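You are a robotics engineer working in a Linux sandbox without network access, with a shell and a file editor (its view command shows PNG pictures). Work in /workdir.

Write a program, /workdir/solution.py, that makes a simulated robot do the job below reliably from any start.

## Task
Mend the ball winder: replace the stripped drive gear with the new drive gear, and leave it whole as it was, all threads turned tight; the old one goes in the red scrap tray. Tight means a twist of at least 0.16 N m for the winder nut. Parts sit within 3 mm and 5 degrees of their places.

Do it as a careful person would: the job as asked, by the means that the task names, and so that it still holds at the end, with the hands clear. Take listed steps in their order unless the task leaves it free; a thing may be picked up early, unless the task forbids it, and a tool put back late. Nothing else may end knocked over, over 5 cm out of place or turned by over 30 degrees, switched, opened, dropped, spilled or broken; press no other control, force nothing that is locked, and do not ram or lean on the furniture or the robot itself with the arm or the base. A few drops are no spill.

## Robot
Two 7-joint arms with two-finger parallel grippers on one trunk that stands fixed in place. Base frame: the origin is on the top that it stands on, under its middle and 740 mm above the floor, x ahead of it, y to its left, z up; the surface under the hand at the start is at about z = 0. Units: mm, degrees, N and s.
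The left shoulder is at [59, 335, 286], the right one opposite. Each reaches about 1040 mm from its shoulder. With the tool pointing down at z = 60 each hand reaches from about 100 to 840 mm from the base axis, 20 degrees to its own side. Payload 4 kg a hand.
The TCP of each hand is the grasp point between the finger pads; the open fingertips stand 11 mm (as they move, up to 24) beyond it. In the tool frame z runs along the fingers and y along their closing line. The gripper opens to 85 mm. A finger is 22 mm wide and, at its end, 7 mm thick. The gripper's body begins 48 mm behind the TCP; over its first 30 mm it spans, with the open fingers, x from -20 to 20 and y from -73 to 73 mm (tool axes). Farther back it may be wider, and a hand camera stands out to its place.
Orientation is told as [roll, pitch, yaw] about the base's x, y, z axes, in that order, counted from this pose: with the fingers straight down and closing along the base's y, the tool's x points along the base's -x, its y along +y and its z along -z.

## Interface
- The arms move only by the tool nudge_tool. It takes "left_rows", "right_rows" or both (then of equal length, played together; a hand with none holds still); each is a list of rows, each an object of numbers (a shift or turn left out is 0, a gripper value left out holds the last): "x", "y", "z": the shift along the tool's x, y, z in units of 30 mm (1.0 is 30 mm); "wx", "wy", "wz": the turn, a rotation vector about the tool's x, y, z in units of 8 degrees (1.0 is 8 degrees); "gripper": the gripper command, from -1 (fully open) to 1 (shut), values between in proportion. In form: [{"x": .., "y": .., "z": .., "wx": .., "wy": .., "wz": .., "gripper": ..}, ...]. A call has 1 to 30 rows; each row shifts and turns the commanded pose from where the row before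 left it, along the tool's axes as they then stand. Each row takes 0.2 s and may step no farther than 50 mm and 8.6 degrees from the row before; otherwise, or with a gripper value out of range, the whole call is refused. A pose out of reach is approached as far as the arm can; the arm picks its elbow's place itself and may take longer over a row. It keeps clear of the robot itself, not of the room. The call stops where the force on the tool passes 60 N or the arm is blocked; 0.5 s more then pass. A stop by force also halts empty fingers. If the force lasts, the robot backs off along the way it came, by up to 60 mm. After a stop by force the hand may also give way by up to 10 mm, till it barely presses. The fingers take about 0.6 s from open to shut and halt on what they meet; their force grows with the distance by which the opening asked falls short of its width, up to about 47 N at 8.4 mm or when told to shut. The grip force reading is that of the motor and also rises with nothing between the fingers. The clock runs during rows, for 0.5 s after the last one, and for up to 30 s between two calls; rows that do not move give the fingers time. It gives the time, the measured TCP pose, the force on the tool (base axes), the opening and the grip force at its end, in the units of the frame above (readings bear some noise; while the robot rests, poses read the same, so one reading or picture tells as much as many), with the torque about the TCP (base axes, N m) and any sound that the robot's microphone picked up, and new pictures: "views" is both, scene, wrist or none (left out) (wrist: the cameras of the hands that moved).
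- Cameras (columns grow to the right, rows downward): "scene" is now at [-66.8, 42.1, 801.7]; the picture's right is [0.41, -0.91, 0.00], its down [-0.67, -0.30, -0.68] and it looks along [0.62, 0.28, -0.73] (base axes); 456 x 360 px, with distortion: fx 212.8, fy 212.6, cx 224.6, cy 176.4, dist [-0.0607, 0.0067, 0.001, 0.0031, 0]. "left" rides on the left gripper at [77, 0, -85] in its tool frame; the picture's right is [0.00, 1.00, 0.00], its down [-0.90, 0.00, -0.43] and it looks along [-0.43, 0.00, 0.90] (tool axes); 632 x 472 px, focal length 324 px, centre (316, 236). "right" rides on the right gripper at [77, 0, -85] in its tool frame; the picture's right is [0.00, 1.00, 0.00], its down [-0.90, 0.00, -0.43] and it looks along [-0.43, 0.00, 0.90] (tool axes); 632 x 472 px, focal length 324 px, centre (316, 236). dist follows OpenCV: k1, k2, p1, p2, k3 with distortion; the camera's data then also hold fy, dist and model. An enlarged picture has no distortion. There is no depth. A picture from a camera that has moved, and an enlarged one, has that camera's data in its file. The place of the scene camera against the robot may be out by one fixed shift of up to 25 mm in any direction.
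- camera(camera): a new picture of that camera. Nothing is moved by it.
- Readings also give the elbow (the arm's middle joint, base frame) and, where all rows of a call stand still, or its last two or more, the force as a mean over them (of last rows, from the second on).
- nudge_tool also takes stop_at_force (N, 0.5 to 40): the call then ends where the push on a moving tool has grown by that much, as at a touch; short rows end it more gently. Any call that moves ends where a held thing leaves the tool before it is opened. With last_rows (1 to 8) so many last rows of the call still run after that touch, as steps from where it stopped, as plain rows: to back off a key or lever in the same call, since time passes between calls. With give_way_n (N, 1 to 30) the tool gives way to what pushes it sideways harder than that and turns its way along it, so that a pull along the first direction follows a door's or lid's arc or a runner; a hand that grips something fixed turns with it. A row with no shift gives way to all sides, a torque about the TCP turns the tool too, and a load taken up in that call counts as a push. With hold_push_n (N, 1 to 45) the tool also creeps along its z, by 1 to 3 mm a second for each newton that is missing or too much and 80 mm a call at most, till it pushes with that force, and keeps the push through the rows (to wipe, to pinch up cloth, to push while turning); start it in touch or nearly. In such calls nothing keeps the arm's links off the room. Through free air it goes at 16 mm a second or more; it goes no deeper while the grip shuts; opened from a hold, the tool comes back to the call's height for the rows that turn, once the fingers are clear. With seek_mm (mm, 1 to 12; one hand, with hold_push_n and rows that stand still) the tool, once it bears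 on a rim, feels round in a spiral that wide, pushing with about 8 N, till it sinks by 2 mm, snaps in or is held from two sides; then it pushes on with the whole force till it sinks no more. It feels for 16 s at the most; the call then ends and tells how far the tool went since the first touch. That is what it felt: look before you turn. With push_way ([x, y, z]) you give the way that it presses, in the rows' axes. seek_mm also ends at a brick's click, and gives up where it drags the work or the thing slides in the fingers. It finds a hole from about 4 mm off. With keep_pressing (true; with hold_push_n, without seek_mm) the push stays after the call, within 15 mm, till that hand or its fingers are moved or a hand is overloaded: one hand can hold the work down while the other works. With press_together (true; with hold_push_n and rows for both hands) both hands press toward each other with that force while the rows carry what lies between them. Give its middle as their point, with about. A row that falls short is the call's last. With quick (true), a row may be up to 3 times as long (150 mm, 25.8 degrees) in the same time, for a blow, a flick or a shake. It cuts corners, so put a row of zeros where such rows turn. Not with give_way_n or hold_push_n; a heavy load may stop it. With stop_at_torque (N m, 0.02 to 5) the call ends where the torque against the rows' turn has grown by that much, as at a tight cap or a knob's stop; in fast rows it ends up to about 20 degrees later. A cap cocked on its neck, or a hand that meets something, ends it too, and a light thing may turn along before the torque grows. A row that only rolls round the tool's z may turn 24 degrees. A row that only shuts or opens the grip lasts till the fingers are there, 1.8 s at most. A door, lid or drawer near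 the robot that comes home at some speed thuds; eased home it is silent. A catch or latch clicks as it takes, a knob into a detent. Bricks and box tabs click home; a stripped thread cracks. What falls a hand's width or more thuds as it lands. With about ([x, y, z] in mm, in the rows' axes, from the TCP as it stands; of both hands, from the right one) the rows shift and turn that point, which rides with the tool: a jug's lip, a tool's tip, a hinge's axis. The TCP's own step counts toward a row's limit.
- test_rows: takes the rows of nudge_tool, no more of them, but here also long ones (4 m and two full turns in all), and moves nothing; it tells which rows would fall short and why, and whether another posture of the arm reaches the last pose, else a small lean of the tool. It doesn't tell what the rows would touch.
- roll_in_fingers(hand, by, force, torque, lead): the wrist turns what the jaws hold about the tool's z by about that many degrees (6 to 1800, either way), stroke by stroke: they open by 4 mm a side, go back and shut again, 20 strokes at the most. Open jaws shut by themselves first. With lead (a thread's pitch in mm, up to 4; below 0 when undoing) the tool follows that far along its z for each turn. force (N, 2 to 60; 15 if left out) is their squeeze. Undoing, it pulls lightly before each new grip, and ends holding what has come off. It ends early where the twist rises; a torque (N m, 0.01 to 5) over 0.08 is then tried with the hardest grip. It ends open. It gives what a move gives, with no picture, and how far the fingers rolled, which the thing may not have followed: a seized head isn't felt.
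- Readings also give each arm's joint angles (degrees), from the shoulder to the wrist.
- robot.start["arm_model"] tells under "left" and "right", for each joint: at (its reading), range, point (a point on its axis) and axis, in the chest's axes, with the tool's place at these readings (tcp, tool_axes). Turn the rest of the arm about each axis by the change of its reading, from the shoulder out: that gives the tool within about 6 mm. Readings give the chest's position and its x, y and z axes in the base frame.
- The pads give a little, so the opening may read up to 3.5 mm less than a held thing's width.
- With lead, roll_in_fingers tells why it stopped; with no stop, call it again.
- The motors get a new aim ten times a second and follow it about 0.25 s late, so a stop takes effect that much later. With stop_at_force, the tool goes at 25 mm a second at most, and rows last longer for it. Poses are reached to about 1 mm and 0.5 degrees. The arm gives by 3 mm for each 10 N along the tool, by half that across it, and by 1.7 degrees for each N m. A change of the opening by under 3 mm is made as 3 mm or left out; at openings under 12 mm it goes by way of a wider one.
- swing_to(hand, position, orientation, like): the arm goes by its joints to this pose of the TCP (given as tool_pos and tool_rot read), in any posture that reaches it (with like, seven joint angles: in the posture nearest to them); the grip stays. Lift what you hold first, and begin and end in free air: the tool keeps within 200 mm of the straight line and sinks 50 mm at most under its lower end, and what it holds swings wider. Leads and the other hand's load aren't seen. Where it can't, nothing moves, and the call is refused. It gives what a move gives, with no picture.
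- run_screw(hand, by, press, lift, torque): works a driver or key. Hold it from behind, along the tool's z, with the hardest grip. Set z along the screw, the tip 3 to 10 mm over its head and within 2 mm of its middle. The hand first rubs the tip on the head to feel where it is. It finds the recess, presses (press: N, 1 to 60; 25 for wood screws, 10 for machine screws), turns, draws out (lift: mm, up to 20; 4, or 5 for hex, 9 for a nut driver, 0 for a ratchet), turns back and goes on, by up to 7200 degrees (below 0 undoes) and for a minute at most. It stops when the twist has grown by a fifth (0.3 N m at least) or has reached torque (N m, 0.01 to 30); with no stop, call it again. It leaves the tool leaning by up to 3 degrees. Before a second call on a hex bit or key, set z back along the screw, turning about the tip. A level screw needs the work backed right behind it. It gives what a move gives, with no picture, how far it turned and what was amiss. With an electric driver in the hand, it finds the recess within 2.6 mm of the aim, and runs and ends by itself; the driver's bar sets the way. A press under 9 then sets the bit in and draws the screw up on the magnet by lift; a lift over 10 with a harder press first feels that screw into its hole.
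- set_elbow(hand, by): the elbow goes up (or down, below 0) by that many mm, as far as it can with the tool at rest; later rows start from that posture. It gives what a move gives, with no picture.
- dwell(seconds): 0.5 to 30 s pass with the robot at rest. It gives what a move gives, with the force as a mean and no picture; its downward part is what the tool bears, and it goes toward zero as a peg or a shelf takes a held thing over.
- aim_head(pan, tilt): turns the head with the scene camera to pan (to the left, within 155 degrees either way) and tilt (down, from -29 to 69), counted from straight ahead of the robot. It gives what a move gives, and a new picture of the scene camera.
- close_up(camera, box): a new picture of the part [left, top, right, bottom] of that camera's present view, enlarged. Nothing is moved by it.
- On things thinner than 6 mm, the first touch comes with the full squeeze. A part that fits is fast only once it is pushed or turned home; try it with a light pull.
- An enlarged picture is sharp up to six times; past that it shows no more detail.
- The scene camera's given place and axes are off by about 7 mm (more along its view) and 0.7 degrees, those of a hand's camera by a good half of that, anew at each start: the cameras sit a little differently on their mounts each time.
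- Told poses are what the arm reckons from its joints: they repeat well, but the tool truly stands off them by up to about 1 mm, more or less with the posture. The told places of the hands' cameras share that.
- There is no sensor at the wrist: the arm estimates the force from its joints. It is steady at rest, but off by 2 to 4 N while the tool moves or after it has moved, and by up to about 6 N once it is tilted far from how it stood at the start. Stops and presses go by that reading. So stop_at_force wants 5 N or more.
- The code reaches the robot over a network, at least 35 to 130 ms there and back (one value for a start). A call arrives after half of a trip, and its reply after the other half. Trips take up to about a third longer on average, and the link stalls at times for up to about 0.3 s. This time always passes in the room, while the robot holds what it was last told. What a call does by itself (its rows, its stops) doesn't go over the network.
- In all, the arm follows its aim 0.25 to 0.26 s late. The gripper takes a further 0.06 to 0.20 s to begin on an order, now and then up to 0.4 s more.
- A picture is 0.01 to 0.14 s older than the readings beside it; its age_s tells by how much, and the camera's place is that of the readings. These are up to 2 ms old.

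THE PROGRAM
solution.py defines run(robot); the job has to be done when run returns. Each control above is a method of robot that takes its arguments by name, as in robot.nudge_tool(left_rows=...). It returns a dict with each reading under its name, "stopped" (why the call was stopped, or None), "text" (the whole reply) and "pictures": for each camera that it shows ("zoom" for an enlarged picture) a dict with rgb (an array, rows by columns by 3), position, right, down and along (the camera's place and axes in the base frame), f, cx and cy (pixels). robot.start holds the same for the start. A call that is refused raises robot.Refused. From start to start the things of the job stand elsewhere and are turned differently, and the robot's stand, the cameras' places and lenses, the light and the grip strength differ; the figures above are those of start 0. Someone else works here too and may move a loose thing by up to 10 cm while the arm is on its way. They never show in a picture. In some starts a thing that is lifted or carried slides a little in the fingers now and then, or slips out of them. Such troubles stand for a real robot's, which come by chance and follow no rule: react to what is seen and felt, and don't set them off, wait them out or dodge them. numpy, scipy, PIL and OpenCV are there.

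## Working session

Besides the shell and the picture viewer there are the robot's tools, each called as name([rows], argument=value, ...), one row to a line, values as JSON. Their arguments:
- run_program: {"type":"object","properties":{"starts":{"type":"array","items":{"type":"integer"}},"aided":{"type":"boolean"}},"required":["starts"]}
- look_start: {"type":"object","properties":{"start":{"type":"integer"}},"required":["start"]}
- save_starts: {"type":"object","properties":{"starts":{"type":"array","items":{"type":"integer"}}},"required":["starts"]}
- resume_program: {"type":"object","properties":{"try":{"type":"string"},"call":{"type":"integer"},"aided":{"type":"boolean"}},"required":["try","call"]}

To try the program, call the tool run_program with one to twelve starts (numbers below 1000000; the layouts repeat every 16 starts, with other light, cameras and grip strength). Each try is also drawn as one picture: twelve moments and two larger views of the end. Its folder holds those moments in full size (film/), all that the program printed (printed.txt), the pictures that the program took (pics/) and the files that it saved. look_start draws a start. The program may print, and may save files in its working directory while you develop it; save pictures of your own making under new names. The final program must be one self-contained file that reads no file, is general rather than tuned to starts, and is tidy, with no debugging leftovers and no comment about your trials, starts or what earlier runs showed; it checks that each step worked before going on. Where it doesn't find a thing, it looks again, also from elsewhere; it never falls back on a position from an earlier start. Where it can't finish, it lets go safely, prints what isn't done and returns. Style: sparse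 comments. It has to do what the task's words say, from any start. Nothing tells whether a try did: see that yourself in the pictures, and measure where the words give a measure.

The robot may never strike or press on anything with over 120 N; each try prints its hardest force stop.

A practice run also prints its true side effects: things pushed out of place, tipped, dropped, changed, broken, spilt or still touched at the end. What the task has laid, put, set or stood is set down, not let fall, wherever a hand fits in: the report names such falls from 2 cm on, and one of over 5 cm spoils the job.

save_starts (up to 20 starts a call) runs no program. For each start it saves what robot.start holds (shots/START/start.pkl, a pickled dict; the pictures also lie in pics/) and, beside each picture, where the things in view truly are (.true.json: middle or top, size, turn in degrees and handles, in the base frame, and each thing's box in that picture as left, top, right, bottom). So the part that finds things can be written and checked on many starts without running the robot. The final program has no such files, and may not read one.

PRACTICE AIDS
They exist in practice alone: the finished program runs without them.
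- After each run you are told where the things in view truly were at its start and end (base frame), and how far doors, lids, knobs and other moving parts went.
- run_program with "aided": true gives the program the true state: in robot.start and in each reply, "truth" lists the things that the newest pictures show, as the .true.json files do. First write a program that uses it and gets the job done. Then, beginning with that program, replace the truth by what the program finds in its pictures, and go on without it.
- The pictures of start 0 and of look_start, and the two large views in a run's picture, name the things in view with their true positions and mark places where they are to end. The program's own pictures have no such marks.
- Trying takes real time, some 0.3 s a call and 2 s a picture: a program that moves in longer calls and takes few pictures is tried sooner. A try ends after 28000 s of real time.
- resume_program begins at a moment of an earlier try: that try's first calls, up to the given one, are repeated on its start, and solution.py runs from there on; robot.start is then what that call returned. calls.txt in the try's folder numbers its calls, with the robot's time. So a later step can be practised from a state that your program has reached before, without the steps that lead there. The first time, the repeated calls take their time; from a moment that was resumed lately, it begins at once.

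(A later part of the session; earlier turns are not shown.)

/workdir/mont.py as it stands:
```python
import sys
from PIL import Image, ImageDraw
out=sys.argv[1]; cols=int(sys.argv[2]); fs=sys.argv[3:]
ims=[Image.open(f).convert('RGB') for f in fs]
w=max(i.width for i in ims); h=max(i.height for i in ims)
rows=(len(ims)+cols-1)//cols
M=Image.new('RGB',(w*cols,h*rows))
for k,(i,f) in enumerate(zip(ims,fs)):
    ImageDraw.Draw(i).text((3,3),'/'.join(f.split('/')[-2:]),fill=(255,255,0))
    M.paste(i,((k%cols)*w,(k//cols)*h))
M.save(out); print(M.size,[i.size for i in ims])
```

View /workdir/pics/m.png

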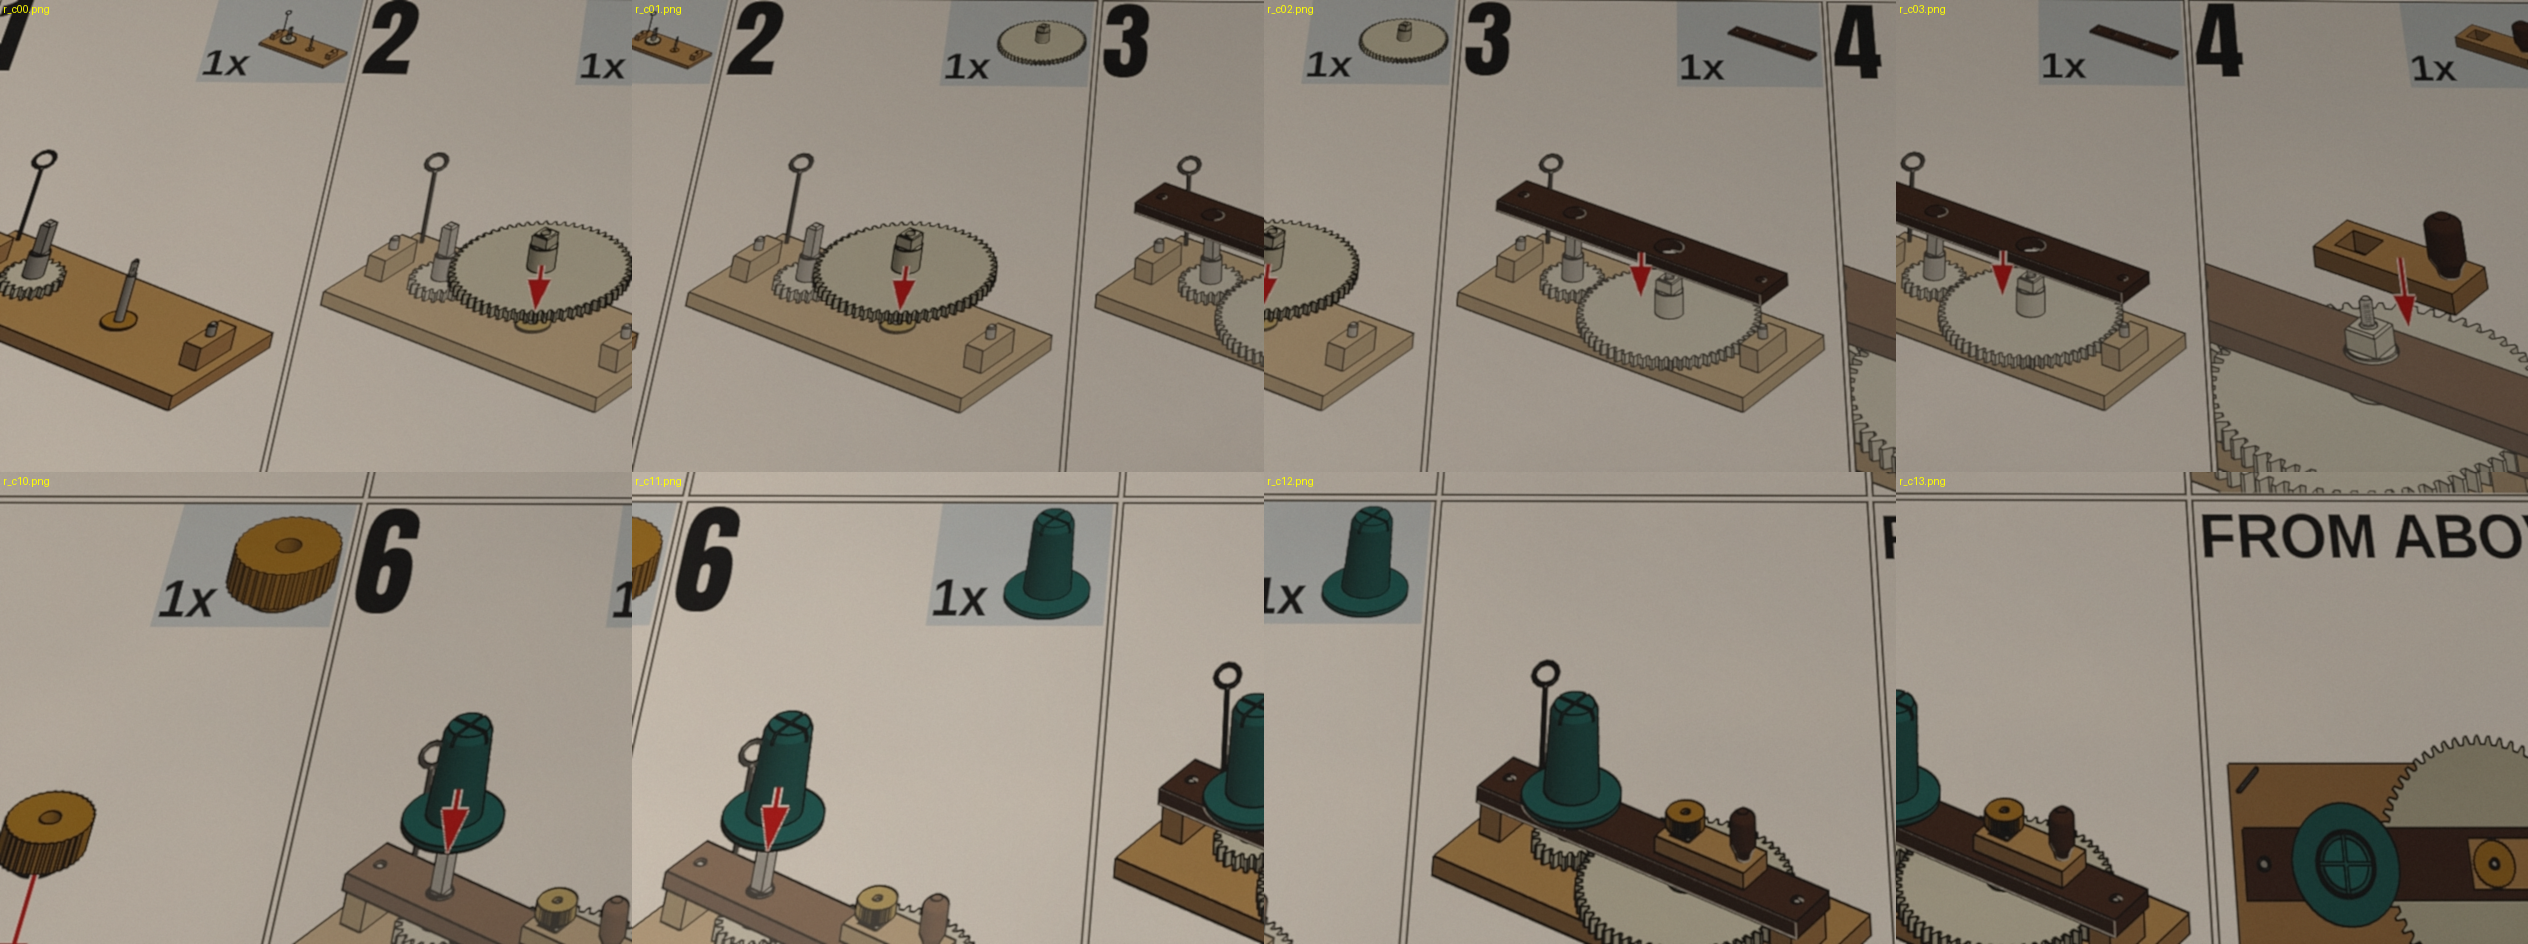

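View /workdir/pics/m2.png

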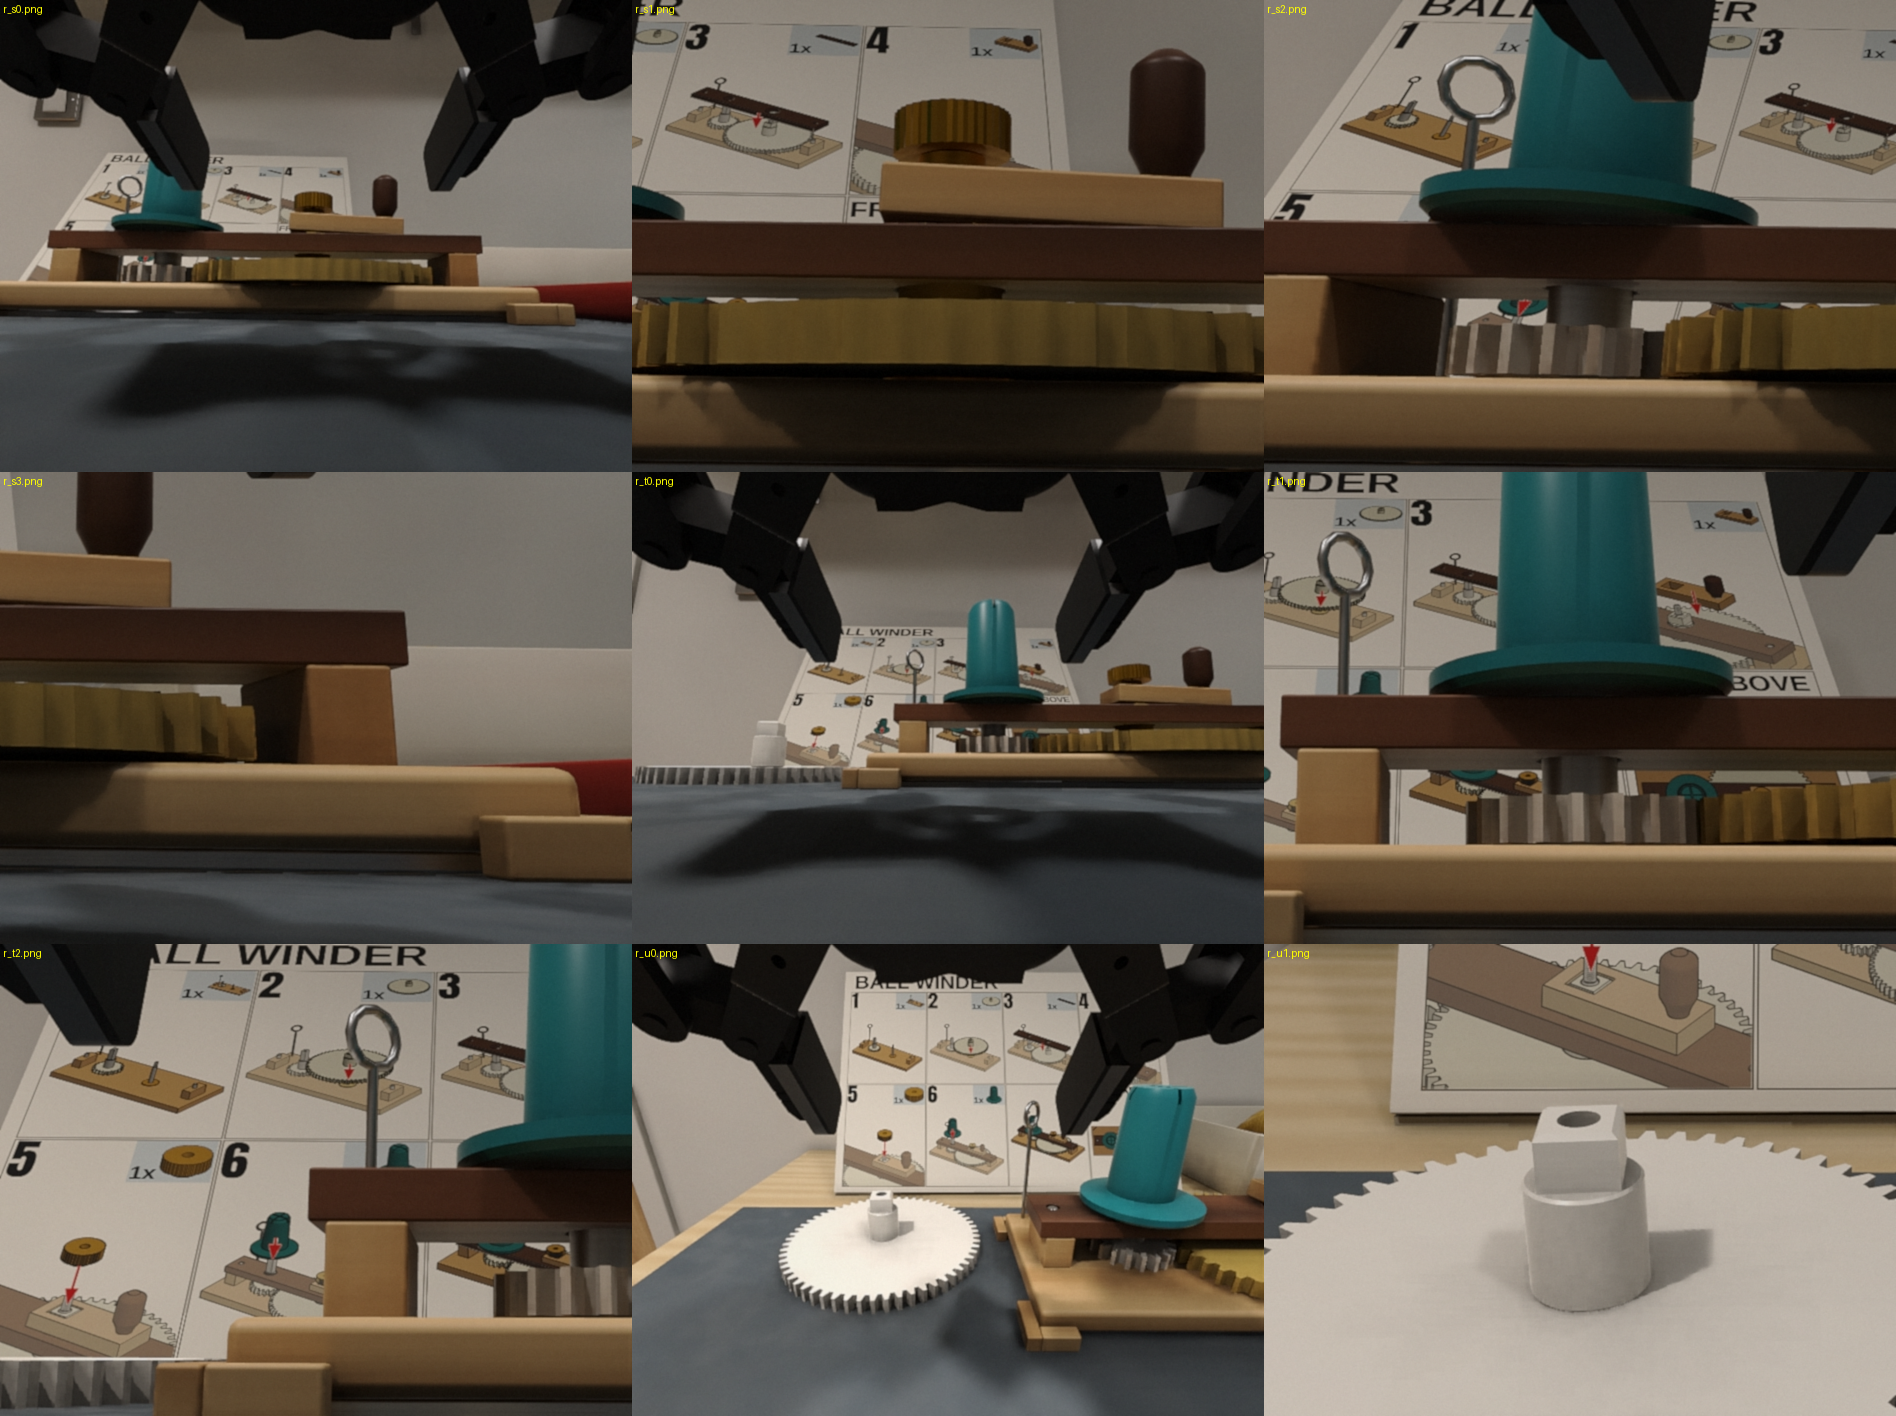

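```bash
cd /workdir; cat > base.py <<'E'
import numpy as np, cv2, pickle, time
from scipy.spatial.transform import Rotation as Rot
np.set_printoptions(precision=2,suppress=True,linewidth=200)
R0=np.diag([-1.,1,-1])
def rot_of(rpy): return Rot.from_euler('xyz',rpy,degrees=True).as_matrix()@R0
def rpy_of(R): return Rot.from_matrix(R@R0.T).as_euler('xyz',degrees=True)
def Rz(a): return Rot.from_euler('z',a,degrees=True).as_matrix()
def Ry(a): return Rot.from_euler('y',a,degrees=True).as_matrix()
def Rx(a): return Rot.from_euler('x',a,degrees=True).as_matrix()
def O(yaw,pitch=0,roll=0): return rot_of([roll,pitch,yaw])
WC=np.array([693.0,452.55,0]); WR=Rz(45)
def W(u,v,z): return WC+WR@np.array([u,v,z],float)
def unW(p): return WR.T@(np.array(p)-WC)
UP=np.array([0,0,1.])
class Arm:
    def __init__(s,robot):
        s.r=robot; s.last=robot.start; s.sync(); s.quiet=False
    def sync(s): s.cp,s.cR=s.p,s.R
    @property
    def p(s): return np.array(s.last['left_tool_pos'])
    @property
    def R(s): return rot_of(s.last['left_tool_rot'])
    def rows(s,p,R,step=40,turn=8):
        p0,Ra=s.cp,s.cR
        rv=Rot.from_matrix(Ra.T@R).as_rotvec(degrees=True)
        d=np.array(p,float)-p0
        n=max(1,int(np.ceil(max(np.linalg.norm(d)/step,np.linalg.norm(rv)/turn))))
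        out=[]
        for i in range(n):
            Ri=Ra@Rot.from_rotvec(rv*i/n,degrees=True).as_matrix()
            t=Ri.T@d/n/30; w=rv/n/8
            out.append(dict(x=t[0],y=t[1],z=t[2],wx=w[0],wy=w[1],wz=w[2]))
        return [{k:float(v) for k,v in r.items()} for r in out]
    def go(s,p,R=None,step=40,turn=8,tag='',**kw):
        R=s.cR if R is None else R
        rows=s.rows(p,R,step,turn)
        s.cp,s.cR=np.array(p,float),R
        for i in range(0,len(rows),30):
            s.last=s.r.nudge_tool(left_rows=rows[i:i+30],**kw)
            if s.last['stopped']: s.sync(); break
        if not s.quiet: s.say(tag+' go %s'%np.round(unW(p),1))
        return s.last
    def settle(s,p,R=None,n=3):
        R=s.cR if R is None else R
        q=s.quiet; s.quiet=True
        for i in range(n):
            e=np.array(p)-s.p; dR=R@s.R.T
            if np.linalg.norm(e)<0.3 and Rot.from_matrix(dR).magnitude()<0.004: break
            s.go(s.cp+e,dR@s.cR)
        s.quiet=q
        s.say('settled %d'%i)
    def say(s,tag):
        l=s.last
        print(tag,'| t',l['time'],'w',unW(s.p).round(1),l['left_tool_rot'],'F',l['left_ft_force'],'T',l['left_ft_torque'],'g',l['left_grip_width'],l['left_grip_force'],l['stopped'] or '',l.get('sound',''))
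    def joints(s): print('   J',s.last['left_joint angles'],'E',s.last['left_elbow'])
    def grip(s,w):
        g=float(np.clip(1-2*w/85,-1,1))
        s.last=s.r.nudge_tool(left_rows=[{'gripper':g}]); s.say('grip %s'%w); return s.last
    def pic(s,name,cam='left',box=None):
        r=s.r.camera(camera=cam) if box is None else s.r.close_up(camera=cam,box=box)
        pc=r['pictures'][cam if box is None else 'zoom']
        cv2.imwrite(name+'.png',pc['rgb'][:,:,::-1])
        pickle.dump(dict(pc,tool_p=s.p,tool_R=s.R,truth=r.get('truth'),width=s.last['left_grip_width']),open(name+'.pkl','wb'))
        s.tr=r.get('truth')
        return pc
    def truth(s,*names):
        t=s.tr['things'] if isinstance(s.tr,dict) else s.tr
        for x in t or []:
            if any(n in x['name'] for n in names) and 'centre' in x: print('   TRUE',x['name'],unW(x['centre']).round(1),'yaw',x['yaw'],'tilt',x['tilt'],x['foot_top_z'])
def proj(pc,P):
    d=np.asarray(P,float)-pc['position']; z=d@pc['along']
    return np.stack([pc['cx']+pc['f']*(d@pc['right'])/z,pc['cy']+pc['f']*(d@pc['down'])/z],-1)
def zoom_at(a,name,pc,P,k=4):
    u,v=proj(pc,P); w,h=316/k,236/k
    u=np.clip(u,w,632-w); v=np.clip(v,h,472-h)
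    return a.pic(name,box=[float(u-w),float(v-h),float(u+w),float(v+h)])
E
cat > solution.py <<'E'
exec(open('/workdir/base.py').read())
def run(robot):
    a=Arm(robot)
    R=O(0,-25)
    a.go(W(0,60,230),R); print(a.last['text']); print(list(a.last.keys()))
    a.grip(65)
    g=W(70,0,122)-R[:,2]*8
    a.go(g-R[:,2]*60); a.joints()
    a.pic('b0')
    a.go(g,step=20); a.settle(g,R); a.joints()
    a.pic('b1')
    a.grip(0)
    a.pic('b2'); a.truth('bobbin','base')
    for dz in (3,6,10,20,35,55):
        a.go(g+UP*dz,step=3); 
        if dz in (10,55): a.pic('b3_%d'%dz); a.truth('bobbin','base')
    a.joints()
    d=W(40,150,0)-W(70,0,0)
    a.go(g+d+UP*55); a.pic('b4')
    a.go(g+d+UP*-44,step=20)
    a.go(g+d+UP*-58,step=1,stop_at_force=6); print(a.last['text'])
    a.grip(65); a.pic('b5'); a.truth('bobbin')
    a.go(a.cp+UP*90)
    a.go(W(-30,0,170),O(-135)); a.joints()
    a.grip(45)
    a.pic('n0')
    a.go(W(-30,0,103),step=20); a.settle(W(-30,0,103),O(-135))
    a.pic('n1')
    a.grip(24)
    a.pic('n2')
E
```

```text
(no output)
```

run_program(starts=[0], aided=true)

```text
start 0: the program ran to its end; ended at 37 s after 36 calls; force stops 0; side effects: bw nut is still touched; picture: runs/005_start0/film.png
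truly, at the start (base frame, mm): new drive gear middle [892.0, 602.0, 34.0], turned 140.0 degrees; winder bridge middle [693.0, 453.0, 57.0], turned -135.0 degrees; winder crank middle [656.0, 415.0, 88.0], turned -135.0 degrees; winder bobbin middle [742.0, 502.0, 103.0], turned -135.0 degrees; winder nut middle [672.0, 431.0, 86.0], turned -135.0 degrees; stripped drive gear middle [672.0, 431.0, 54.0], turned -135.0 degrees; red scrap tray top [488.0, 247.0, 15.0], turned 45.0 degrees; scrap tray middle [488.0, 247.0, 22.0], turned -135.0 degrees
truly, at the end (base frame, mm): new drive gear middle [892.0, 602.0, 34.0], turned 140.0 degrees; winder bridge middle [693.0, 453.0, 57.0], turned -135.0 degrees; winder crank middle [656.0, 415.0, 88.0], turned -135.0 degrees; winder bobbin middle [615.0, 588.0, 49.0], turned -135.0 degrees; winder nut middle [672.0, 431.0, 86.0], turned -135.0 degrees; stripped drive gear middle [672.0, 431.0, 54.0], turned -135.0 degrees; red scrap tray top [488.0, 247.0, 15.0], turned 45.0 degrees; ball winder base middle [693.0, 453.0, 70.0], turned -135.0 degrees; winder board middle [651.0, 495.0, 11.0], turned -135.0 degrees; scrap tray middle [488.0, 247.0, 22.0], turned -135.0 degrees; winder leaflet middle [965.0, 356.0, 133.0], turned -134.0 degrees; yellow baby jumper middle [681.0, 84.0, 29.0], its own corners (two of the hem, then the upper outer ends) [[702.0, 163.0, 6.0], [649.0, -41.0, 9.0], [738.0, 69.0, 8.0], [731.0, 74.0, 5.0]], the middle of its top edge [747.0, 98.0, 19.0], 21% lying open; finishing basket middle [672.0, 71.0, 40.0], turned -135.0 degrees
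148.1] E [342.9, 393.8, 591.0]
 go [ 37.6 152.4 184.3] | t 19.2 w [ 38.4 152.8 184.2] [-0.2, -25.2, 0.2] F [-1.7, 1.0, 2.3] T [-0.11, 0.04, 0.03] g 37.1 47.0  
 go [ 37.6 152.4  85.3] | t 20.9 w [ 38.4 153.8  85.4] [-0.2, -25.2, 0.3] F [-1.7, 1.0, 0.9] T [0.06, 0.02, -0.01] g 37.1 47.1  
 go [ 37.6 152.4  71.3] | t 24.1 w [ 38.1 152.7  75.2] [-0.3, -25.2, 0.2] F [-0.4, -0.8, 4.4] T [0.16, 0.15, 0.26] g 37.1 46.1 stopped in row 13 (left hand): the force on the tool changed by as much as was asked; the commanded pose now lies on the row's line, as far along as the tool got 
time: 24.1
left_tool_pos: [612.0, 587.5, 75.2]
left_tool_rot: [-0.3, -25.2, 0.2]
left_ft_force: [-0.4, -0.8, 4.4]
left_ft_torque: [0.16, 0.15, 0.26]
left_grip_width: 37.1
left_grip_force: 46.1
left_joint angles: [-33.1, 43.2, -2.2, 95.9, -31.9, 22.4, -120.7]
left_elbow: [298.1, 492.0, 593.1]
right_tool_pos: [364.1, -257.5, 244.1]
right_tool_rot: [0.0, -0.1, 0.1]
right_ft_force: [-0.1, 0.1, 0.1]
right_ft_torque: [-0.03, 0.01, 0.0]
right_grip_width: 85.3
right_grip_force: 0.1
right_joint angles: [-105.9, -41.9, -74.6, 112.3, -40.5, 83.1, -137.9]
right_elbow: [129.0, -53.0, 594.8]
left joints allow a turn about the tool's z of: [360.0, -80.0]
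chest position: [0.0, 0.1, 285.8]
chest axes: [[1.0, 0.0, 0.0], [0.0, 1.0, 0.0], [0.0, 0.0, 1.0]]
head pan, tilt: [24.3, 47.0]
stopped in row 13 (left hand): the force on the tool changed by as much as was asked; the commanded pose now lies on the row's line, as far along as the tool got
grip 65 | t 25.3 w [ 38.1 152.8  75.1] [-0.3, -25.2, 0.2] F [-0.5, -0.7, 3.7] T [0.2, 0.12, 0.26] g 65.5 0.1  
   TRUE winder bobbin [ 40.6 150.9  49. ] yaw -135.0 tilt 0 [11.0, 86.0]
 go [ 38.1 152.7 165.2] | t 26.6 w [ 37.9 152.7 165.4] [-0.3, -25.1, 0.2] F [-0.8, 0.8, 2.3] T [-0.14, 0.06, -0.07] g 65.5 0.3  
 go [-30.  -0. 170.] | t 30.8 w [-29.6   0.2 169.5] [-0.5, -0.2, -135.2] F [-1.9, 0.1, 1.6] T [-0.08, -0.27, 0.07] g 65.5 0.1  
   J [-16.1, 50.5, -16.4, 55.2, 13.2, 76.3, -42.6] E [369.1, 425.2, 555.1]
grip 45 | t 31.8 w [-29.7   0.2 169.6] [-0.3, 0.3, -135.1] F [-1.7, -0.9, 2.5] T [0.03, -0.29, 0.1] g 44.7 0.0  
 go [-30.  -0. 103.] | t 33.3 w [-29.2  -0.4 101.5] [-0.3, 0.3, -135.1] F [-1.4, -0.4, 2.7] T [0.15, -0.18, -0.03] g 44.7 0.0  
settled 2 | t 35.7 w [-31.   -0.5 102.2] [0.2, 0.1, -135.1] F [-1.6, -1.2, 3.5] T [0.28, -0.22, 0.11] g 44.7 0.0  
grip 24 | t 37.2 w [-30.8   0.  102.5] [0.1, 0.1, -135.1] F [-2.2, -0.4, 3.7] T [0.1, -0.3, 0.12] g 28.1 18.2
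```

```bash
cd /workdir/runs/005_start0; head -48 printed.txt | grep -v '^right\|^chest\|^head'; python3 ../../mont.py ../../pics/m.png 3 b0.png b2.png b3_55.png b5.png n0.png n2.png
```

```text
 go [  0.  60. 230.] | t 2.4 w [  0.   60.6 229.5] [0.0, -24.8, -0.2] F [-1.3, -0.3, 1.6] T [0.01, -0.08, -0.01] g 85.3 0.1  
time: 2.4
left_tool_pos: [650.2, 495.4, 229.5]
left_tool_rot: [0.0, -24.8, -0.2]
left_ft_force: [-1.3, -0.3, 1.6]
left_ft_torque: [0.01, -0.08, -0.01]
left_grip_width: 85.3
left_grip_force: 0.1
left_joint angles: [-12.4, 29.8, 11.9, 87.3, -22.3, 42.2, -144.5]
left_elbow: [264.0, 380.2, 649.9]
left joints allow a turn about the tool's z of: [360.0, -50.0]
['stopped', 'text', 'time', 'left_tool_pos', 'left_tool_rot', 'left_ft_force', 'left_ft_torque', 'left_grip_width', 'left_grip_force', 'left_joint angles', 'left_elbow', 'right_tool_pos', 'right_tool_rot', 'right_ft_force', 'right_ft_torque', 'right_grip_width', 'right_grip_force', 'right_joint angles', 'right_elbow', "left joints allow a turn about the tool's z of", 'chest position', 'chest axes', 'head pan, tilt', 'truth', 'pictures']
grip 65 | t 3.4 w [ -0.2  60.6 229.9] [0.0, -24.8, -0.2] F [-2.3, -0.3, 1.1] T [0.16, -0.21, 0.15] g 65.2 0.1  
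 go [ 49.7  20.3 183.6] | t 4.3 w [ 50.4  20.7 183. ] [0.0, -24.7, -0.2] F [-1.7, -0.7, 3.0] T [0.03, -0.1, 0.15] g 65.2 0.1  
   J [-12.7, 40.4, 10.4, 76.8, -22.4, 41.7, -146.5] E [326.0, 395.1, 606.1]
 go [ 67.6   2.4 129.3] | t 5.6 w [ 68.2   2.9 129.4] [0.0, -24.8, -0.2] F [-2.5, -0.4, 3.4] T [0.05, -0.12, 0.1] g 65.2 0.0  
settled 2 | t 7.9 w [ 67.4   2.1 128.8] [-0.5, -25.0, 0.5] F [-2.0, -0.5, 0.7] T [0.22, -0.2, 0.01] g 65.2 0.1  
   J [-12.7, 46.9, 9.5, 75.0, -24.8, 36.9, -145.6] E [359.1, 402.9, 572.9]
grip 0 | t 9.7 w [ 67.4   1.9 129.2] [-0.5, -25.0, 0.6] F [-2.4, -0.4, 2.3] T [0.22, -0.15, 0.02] g 37.1 46.4  
   TRUE winder bobbin [ 68.9  -0.4 103. ] yaw -135.0 tilt 0 [65.0, 140.0]
   TRUE ball winder base [ 0.3  0.3 70. ] yaw -135.0 tilt 0 [11.0, 128.0]
 go [ 67.6   2.4 132.3] | t 10.8 w [ 67.6   2.7 132.4] [-0.6, -25.1, 0.6] F [-2.6, -0.9, 0.2] T [0.13, -0.36, -0.07] g 37.1 47.2  
 go [ 67.6   2.4 135.3] | t 11.6 w [ 67.9   2.9 135.7] [-0.5, -25.0, 0.6] F [-1.4, 0.0, 0.6] T [0.0, -0.13, 0.04] g 37.1 46.6  
 go [ 67.6   2.4 139.3] | t 12.5 w [ 67.5   2.7 138.9] [-0.5, -25.0, 0.6] F [-1.4, -0.7, 1.0] T [0.17, -0.11, 0.0] g 37.1 46.8  
   TRUE winder bobbin [ 69.6   0.3 112. ] yaw -135.0 tilt 0 [75.0, 150.0]
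   TRUE ball winder base [ 0.3  0.3 70. ] yaw -135.0 tilt 0 [11.0, 128.0]
 go [ 67.6   2.4 149.3] | t 14.0 w [ 67.9   2.7 149.2] [-0.6, -25.0, 0.5] F [-2.1, -0.7, 0.9] T [0.17, -0.16, 0.05] g 37.1 46.1  
 go [ 67.6   2.4 164.3] | t 15.6 w [ 68.1   2.4 164.7] [-0.5, -25.0, 0.6] F [-1.1, -0.2, 1.1] T [-0.03, 0.02, 0.14] g 37.1 46.7  
 go [ 67.6   2.4 184.3] | t 17.6 w [ 68.6   2.6 184.4] [-0.5, -25.1, 0.6] F [-2.8, 0.5, 0.6] T [0.02, -0.3, -0.04] g 37.1 46.7  
   TRUE winder bobbin [ 71.    0.3 158. ] yaw -135.0 tilt 0 [120.0, 196.0]
   TRUE ball winder base [ 0.3  0.3 70. ] yaw -135.0 tilt 0 [11.0, 128.0]
   J [-11.6, 43.3, 12.0, 71.0, -23.5, 44.5, -148.1] E [342.9, 393.8, 591.0]
 go [ 37.6 152.4 184.3] | t 19.2 w [ 38.4 152.8 184.2] [-0.2, -25.2, 0.2] F [-1.7, 1.0, 2.3] T [-0.11, 0.04, 0.03] g 37.1 47.0  
 go [ 37.6 152.4  85.3] | t 20.9 w [ 38.4 153.8  85.4] [-0.2, -25.2, 0.3] F [-1.7, 1.0, 0.9] T [0.06, 0.02, -0.01] g 37.1 47.1  
 go [ 37.6 152.4  71.3] | t 24.1 w [ 38.1 152.7  75.2] [-0.3, -25.2, 0.2] F [-0.4, -0.8, 4.4] T [0.16, 0.15, 0.26] g 37.1 46.1 stopped in row 13 (left hand): the force on the tool changed by as much as was asked; the commanded pose now lies on the row's line, as far along as the tool got 
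time: 24.1
left_tool_pos: [612.0, 587.5, 75.2]
(1896, 944) [(632, 472), (632, 472), (632, 472), (632, 472), (632, 472), (632, 472)]
```

View /workdir/pics/m.png

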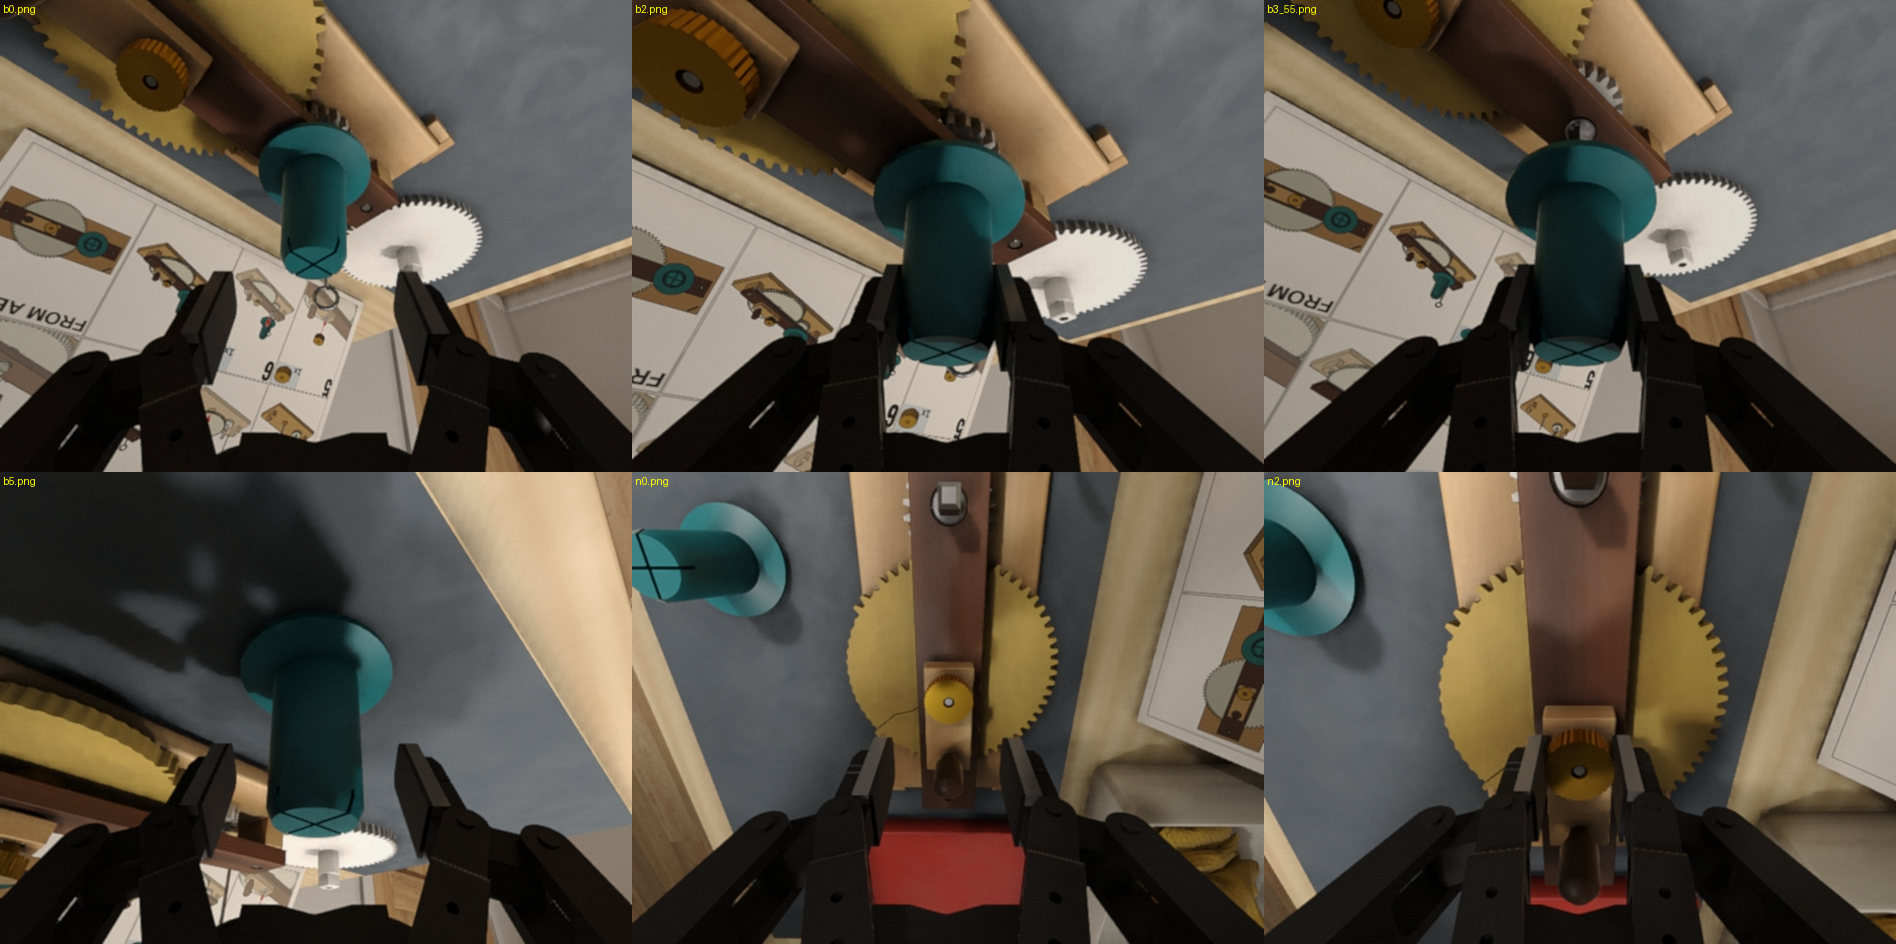

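```bash
cd /workdir; cat > solution.py <<'E'
exec(open('/workdir/base.py').read())
def short(r): print('   >>',' / '.join(l for l in r['text'].split('\n') if not l.startswith(('right','chest','head','left_','time'))))
def run(robot):
    a=Arm(robot)
    for i in range(5):
        a.last=robot.roll_in_fingers(hand='left',by=-360,force=30,lead=-1.5); a.say('roll'); short(a.last); a.joints()
        print(set(a.last.keys())-set(robot.start.keys()))
        a.pic('r%d'%i); a.truth('nut','crank','stripped')
        if a.last['left_grip_force']>5: break
E
```

```text
(no output)
```

resume_program(try="runs/005_start0", call=36, aided=true)

```text
start 0: the program ran to its end; ended at 253 s after 10 calls; force stops 0; side effects: none; picture: runs/006_start0/film.png
truly, at the start (base frame, mm): new drive gear middle [892.0, 602.0, 34.0], turned 140.0 degrees; winder bridge middle [693.0, 453.0, 57.0], turned -135.0 degrees; winder crank middle [656.0, 415.0, 88.0], turned -135.0 degrees; winder bobbin middle [742.0, 502.0, 103.0], turned -135.0 degrees; winder nut middle [672.0, 431.0, 86.0], turned -135.0 degrees; stripped drive gear middle [672.0, 431.0, 54.0], turned -135.0 degrees; red scrap tray top [488.0, 247.0, 15.0], turned 45.0 degrees; scrap tray middle [488.0, 247.0, 22.0], turned -135.0 degrees
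truly, at the end (base frame, mm): new drive gear middle [892.0, 602.0, 34.0], turned 140.0 degrees; winder bridge middle [693.0, 453.0, 57.0], turned -135.0 degrees; winder crank middle [656.0, 415.0, 88.0], turned -135.0 degrees; winder bobbin middle [615.0, 588.0, 49.0], turned -135.0 degrees; winder nut middle [672.0, 431.0, 90.0], turned -150.0 degrees; stripped drive gear middle [672.0, 431.0, 54.0], turned -135.0 degrees; red scrap tray top [488.0, 247.0, 15.0], turned 45.0 degrees; ball winder base middle [693.0, 453.0, 70.0], turned -135.0 degrees; winder board middle [651.0, 495.0, 11.0], turned -135.0 degrees; scrap tray middle [488.0, 247.0, 22.0], turned -135.0 degrees; winder leaflet middle [965.0, 356.0, 133.0], turned -134.0 degrees; yellow baby jumper middle [681.0, 84.0, 29.0], its own corners (two of the hem, then the upper outer ends) [[702.0, 163.0, 6.0], [649.0, -41.0, 9.0], [738.0, 69.0, 8.0], [731.0, 74.0, 5.0]], the middle of its top edge [747.0, 98.0, 19.0], 21% lying open; finishing basket middle [672.0, 71.0, 40.0], turned -135.0 degrees
23, 0.16] g 42.0 0.0  
   >> fingers rolled: -360.0 / strokes: 5
   J [-11.2, 52.9, -3.8, 61.1, 3.3, 66.5, -37.3] E [388.0, 399.8, 539.8]
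{'left_mean force', 'fingers rolled', 'right_mean force', 'strokes'}
   TRUE winder crank [-52.7  -0.4  88. ] yaw -135.0 tilt 2 [63.0, 112.0]
   TRUE winder nut [-30.1  -0.4  86. ] yaw -150.0 tilt 0 [79.0, 94.0]
   TRUE stripped drive gear [-30.1  -0.4  54. ] yaw -135.0 tilt 0 [31.0, 77.0]
roll | t 127.4 w [-29.8   0.  104.9] [-0.2, -0.6, -135.2] F [-2.2, -1.1, 2.8] T [0.22, -0.33, 0.17] g 40.9 0.1  
   >> fingers rolled: -360.0 / strokes: 4
   J [-8.7, 52.8, 2.1, 60.7, -2.0, 67.1, -34.0] E [390.9, 386.1, 540.0]
{'left_mean force', 'fingers rolled', 'right_mean force', 'strokes'}
   TRUE winder crank [-52.7  -0.4  88. ] yaw -135.0 tilt 2 [63.0, 112.0]
   TRUE winder nut [-30.1  -0.4  87. ] yaw -150.0 tilt 0 [80.0, 95.0]
   TRUE stripped drive gear [-30.1  -0.4  54. ] yaw -135.0 tilt 0 [31.0, 77.0]
roll | t 169.4 w [-29.6   0.1 106.6] [-0.2, -1.0, -135.5] F [-2.7, -1.1, 1.3] T [0.24, -0.39, -0.04] g 40.9 0.2  
   >> fingers rolled: -360.0 / strokes: 4
   J [-7.6, 52.9, 5.0, 60.2, -4.8, 68.0, -32.1] E [392.1, 380.0, 538.9]
{'left_mean force', 'fingers rolled', 'right_mean force', 'strokes'}
   TRUE winder crank [-52.7  -0.4  88. ] yaw -135.0 tilt 2 [63.0, 112.0]
   TRUE winder nut [-30.1  -0.4  88. ] yaw -151.0 tilt 0 [81.0, 96.0]
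   TRUE stripped drive gear [-30.1  -0.4  54. ] yaw -135.0 tilt 0 [31.0, 77.0]
roll | t 211.2 w [-29.9  -0.2 108.5] [0.1, -1.3, -135.0] F [-1.6, -1.1, 2.5] T [0.31, -0.22, 0.09] g 41.2 0.1  
   >> fingers rolled: -360.0 / strokes: 4
   J [-7.1, 52.8, 6.5, 60.0, -6.4, 68.4, -31.5] E [393.3, 377.0, 539.0]
{'left_mean force', 'fingers rolled', 'right_mean force', 'strokes'}
   TRUE winder crank [-52.7  -0.4  88. ] yaw -135.0 tilt 2 [63.0, 112.0]
   TRUE winder nut [-30.1  -0.4  89. ] yaw -150.0 tilt 0 [82.0, 97.0]
   TRUE stripped drive gear [-30.1  -0.4  54. ] yaw -135.0 tilt 0 [31.0, 77.0]
roll | t 253.2 w [-30.3  -0.  109.5] [0.4, -1.8, -135.1] F [-0.9, 0.0, 5.1] T [0.06, -0.14, -0.01] g 41.2 0.0  
   >> fingers rolled: -360.0 / strokes: 4
   J [-7.2, 53.0, 6.9, 59.6, -7.3, 69.1, -30.7] E [393.3, 377.0, 539.0]
{'left_mean force', 'fingers rolled', 'right_mean force', 'strokes'}
   TRUE winder crank [-52.7  -0.4  88. ] yaw -135.0 tilt 2 [63.0, 112.0]
   TRUE winder nut [-30.1  -0.4  90. ] yaw -150.0 tilt 0 [83.0, 98.0]
   TRUE stripped drive gear [-30.1  -0.4  54. ] yaw -135.0 tilt 0 [31.0, 77.0]
```

```bash
cd /workdir; cat >> base.py <<'E'
def short(r): print('   >>',' / '.join(l for l in r['text'].split('\n') if not l.startswith(('right','chest','head','left_','time'))))
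E
cat > solution.py <<'E'
exec(open('/workdir/base.py').read())
def run(robot):
    a=Arm(robot)
    a.go(W(-30,0,107.5),O(-135))
    for i in range(12):
        a.last=robot.roll_in_fingers(hand='left',by=-360,force=30,lead=-1.0); a.say('roll'); short(a.last)
        a.pic('r%d'%i); a.truth('nut')
        if a.last['left_grip_force']>5: break
E
```

```text
(no output)
```

resume_program(try="runs/006_start0", call=46, aided=true)

```text
start 0: the program ran to its end; ended at 861 s after 25 calls; force stops 0; side effects: none; picture: runs/007_start0/film.png
truly, at the start (base frame, mm): new drive gear middle [892.0, 602.0, 34.0], turned 140.0 degrees; winder bridge middle [693.0, 453.0, 57.0], turned -135.0 degrees; winder crank middle [656.0, 415.0, 88.0], turned -135.0 degrees; winder bobbin middle [742.0, 502.0, 103.0], turned -135.0 degrees; winder nut middle [672.0, 431.0, 86.0], turned -135.0 degrees; stripped drive gear middle [672.0, 431.0, 54.0], turned -135.0 degrees; red scrap tray top [488.0, 247.0, 15.0], turned 45.0 degrees; scrap tray middle [488.0, 247.0, 22.0], turned -135.0 degrees
truly, at the end (base frame, mm): new drive gear middle [892.0, 603.0, 34.0], turned 140.0 degrees; winder bridge middle [693.0, 453.0, 57.0], turned -135.0 degrees; winder crank middle [656.0, 415.0, 88.0], turned -135.0 degrees; winder bobbin middle [615.0, 588.0, 49.0], turned -135.0 degrees; winder nut middle [672.0, 431.0, 92.0], turned 3.0 degrees; stripped drive gear middle [672.0, 431.0, 54.0], turned -135.0 degrees; red scrap tray top [488.0, 247.0, 15.0], turned 45.0 degrees; ball winder base middle [693.0, 453.0, 70.0], turned -135.0 degrees; winder board middle [651.0, 495.0, 11.0], turned -135.0 degrees; scrap tray middle [488.0, 247.0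, 22.0], turned -135.0 degrees; winder leaflet middle [965.0, 356.0, 133.0], turned -134.0 degrees; yellow baby jumper middle [681.0, 84.0, 29.0], its own corners (two of the hem, then the upper outer ends) [[702.0, 163.0, 6.0], [649.0, -41.0, 9.0], [738.0, 69.0, 8.0], [731.0, 74.0, 5.0]], the middle of its top edge [747.0, 98.0, 19.0], 21% lying open; finishing basket middle [672.0, 71.0, 40.0], turned -135.0 degrees
: 4
   TRUE winder nut [-30.1  -0.4  91. ] yaw -150.0 tilt 0 [84.0, 99.0]
roll | t 357.1 w [-30.7  -0.  109.3] [0.2, -1.1, -131.8] F [-2.5, 0.4, 2.7] T [-0.1, -0.43, -0.02] g 40.9 0.1  
   >> fingers rolled: -360.0 / strokes: 8
   TRUE winder nut [-30.1  -0.4  92. ] yaw 2.0 tilt 0 [84.0, 99.0]
roll | t 407.9 w [-30.   -0.  109.2] [0.3, -1.3, -133.2] F [-0.8, -0.3, 1.4] T [0.07, -0.15, -0.12] g 40.9 0.1  
   >> fingers rolled: -360.0 / strokes: 5
   TRUE winder nut [-30.1  -0.4  92. ] yaw 2.0 tilt 0 [84.0, 99.0]
roll | t 458.4 w [-29.7  -0.  109.2] [0.5, -1.1, -134.6] F [-2.7, -0.6, 3.6] T [0.18, -0.4, 0.07] g 40.9 0.0  
   >> fingers rolled: -360.0 / strokes: 5
   TRUE winder nut [-30.1  -0.4  92. ] yaw 2.0 tilt 0 [84.0, 99.0]
roll | t 508.0 w [-30.   -0.  109.2] [0.8, -1.3, -136.3] F [-0.4, -1.5, 2.3] T [0.36, -0.04, 0.11] g 41.2 0.0  
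   >> fingers rolled: -360.0 / strokes: 5
   TRUE winder nut [-30.1  -0.4  92. ] yaw 2.0 tilt 0 [84.0, 99.0]
roll | t 559.9 w [-29.3  -0.  109.3] [0.9, -1.6, -133.3] F [-0.5, 0.9, 2.6] T [-0.03, -0.15, 0.07] g 40.9 0.0  
   >> fingers rolled: -360.0 / strokes: 5
   TRUE winder nut [-30.1  -0.4  92. ] yaw 2.0 tilt 0 [84.0, 99.0]
roll | t 610.6 w [-30.1  -0.1 109.2] [1.1, -1.3, -134.9] F [-0.8, 0.6, 2.0] T [0.01, -0.06, 0.09] g 40.9 0.2  
   >> fingers rolled: -360.0 / strokes: 5
   TRUE winder nut [-30.1  -0.4  92. ] yaw 3.0 tilt 0 [84.0, 99.0]
roll | t 660.2 w [-29.7   0.1 109.1] [1.2, -1.4, -136.2] F [-2.7, 0.1, 2.2] T [0.06, -0.4, 0.07] g 41.2 0.0  
   >> fingers rolled: -360.0 / strokes: 5
   TRUE winder nut [-30.1  -0.4  92. ] yaw 2.0 tilt 0 [84.0, 99.0]
roll | t 710.1 w [-29.5   0.1 109.1] [1.4, -2.1, -133.1] F [-1.4, -1.0, 3.4] T [0.16, -0.25, 0.05] g 40.9 0.1  
   >> fingers rolled: -360.0 / strokes: 5
   TRUE winder nut [-30.1  -0.4  92. ] yaw 3.0 tilt 0 [84.0, 99.0]
roll | t 759.7 w [-29.    0.2 109.1] [1.5, -1.7, -134.3] F [-2.0, 0.2, 3.8] T [0.05, -0.42, 0.05] g 40.9 0.1  
   >> fingers rolled: -360.0 / strokes: 5
   TRUE winder nut [-30.1  -0.4  92. ] yaw 3.0 tilt 0 [84.0, 99.0]
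roll | t 810.7 w [-29.6   0.2 109.1] [1.3, -1.8, -135.6] F [-0.4, -0.6, 2.6] T [0.2, -0.21, -0.03] g 41.2 0.0  
   >> fingers rolled: -360.0 / strokes: 5
   TRUE winder nut [-30.1  -0.4  92. ] yaw 2.0 tilt 0 [84.0, 99.0]
roll | t 860.5 w [-29.7   0.2 109.1] [1.4, -1.9, -132.9] F [-1.3, 0.6, 2.9] T [0.07, -0.29, 0.07] g 40.9 0.0  
   >> fingers rolled: -360.0 / strokes: 5
   TRUE winder nut [-30.1  -0.4  92. ] yaw 3.0 tilt 0 [84.0, 99.0]
```

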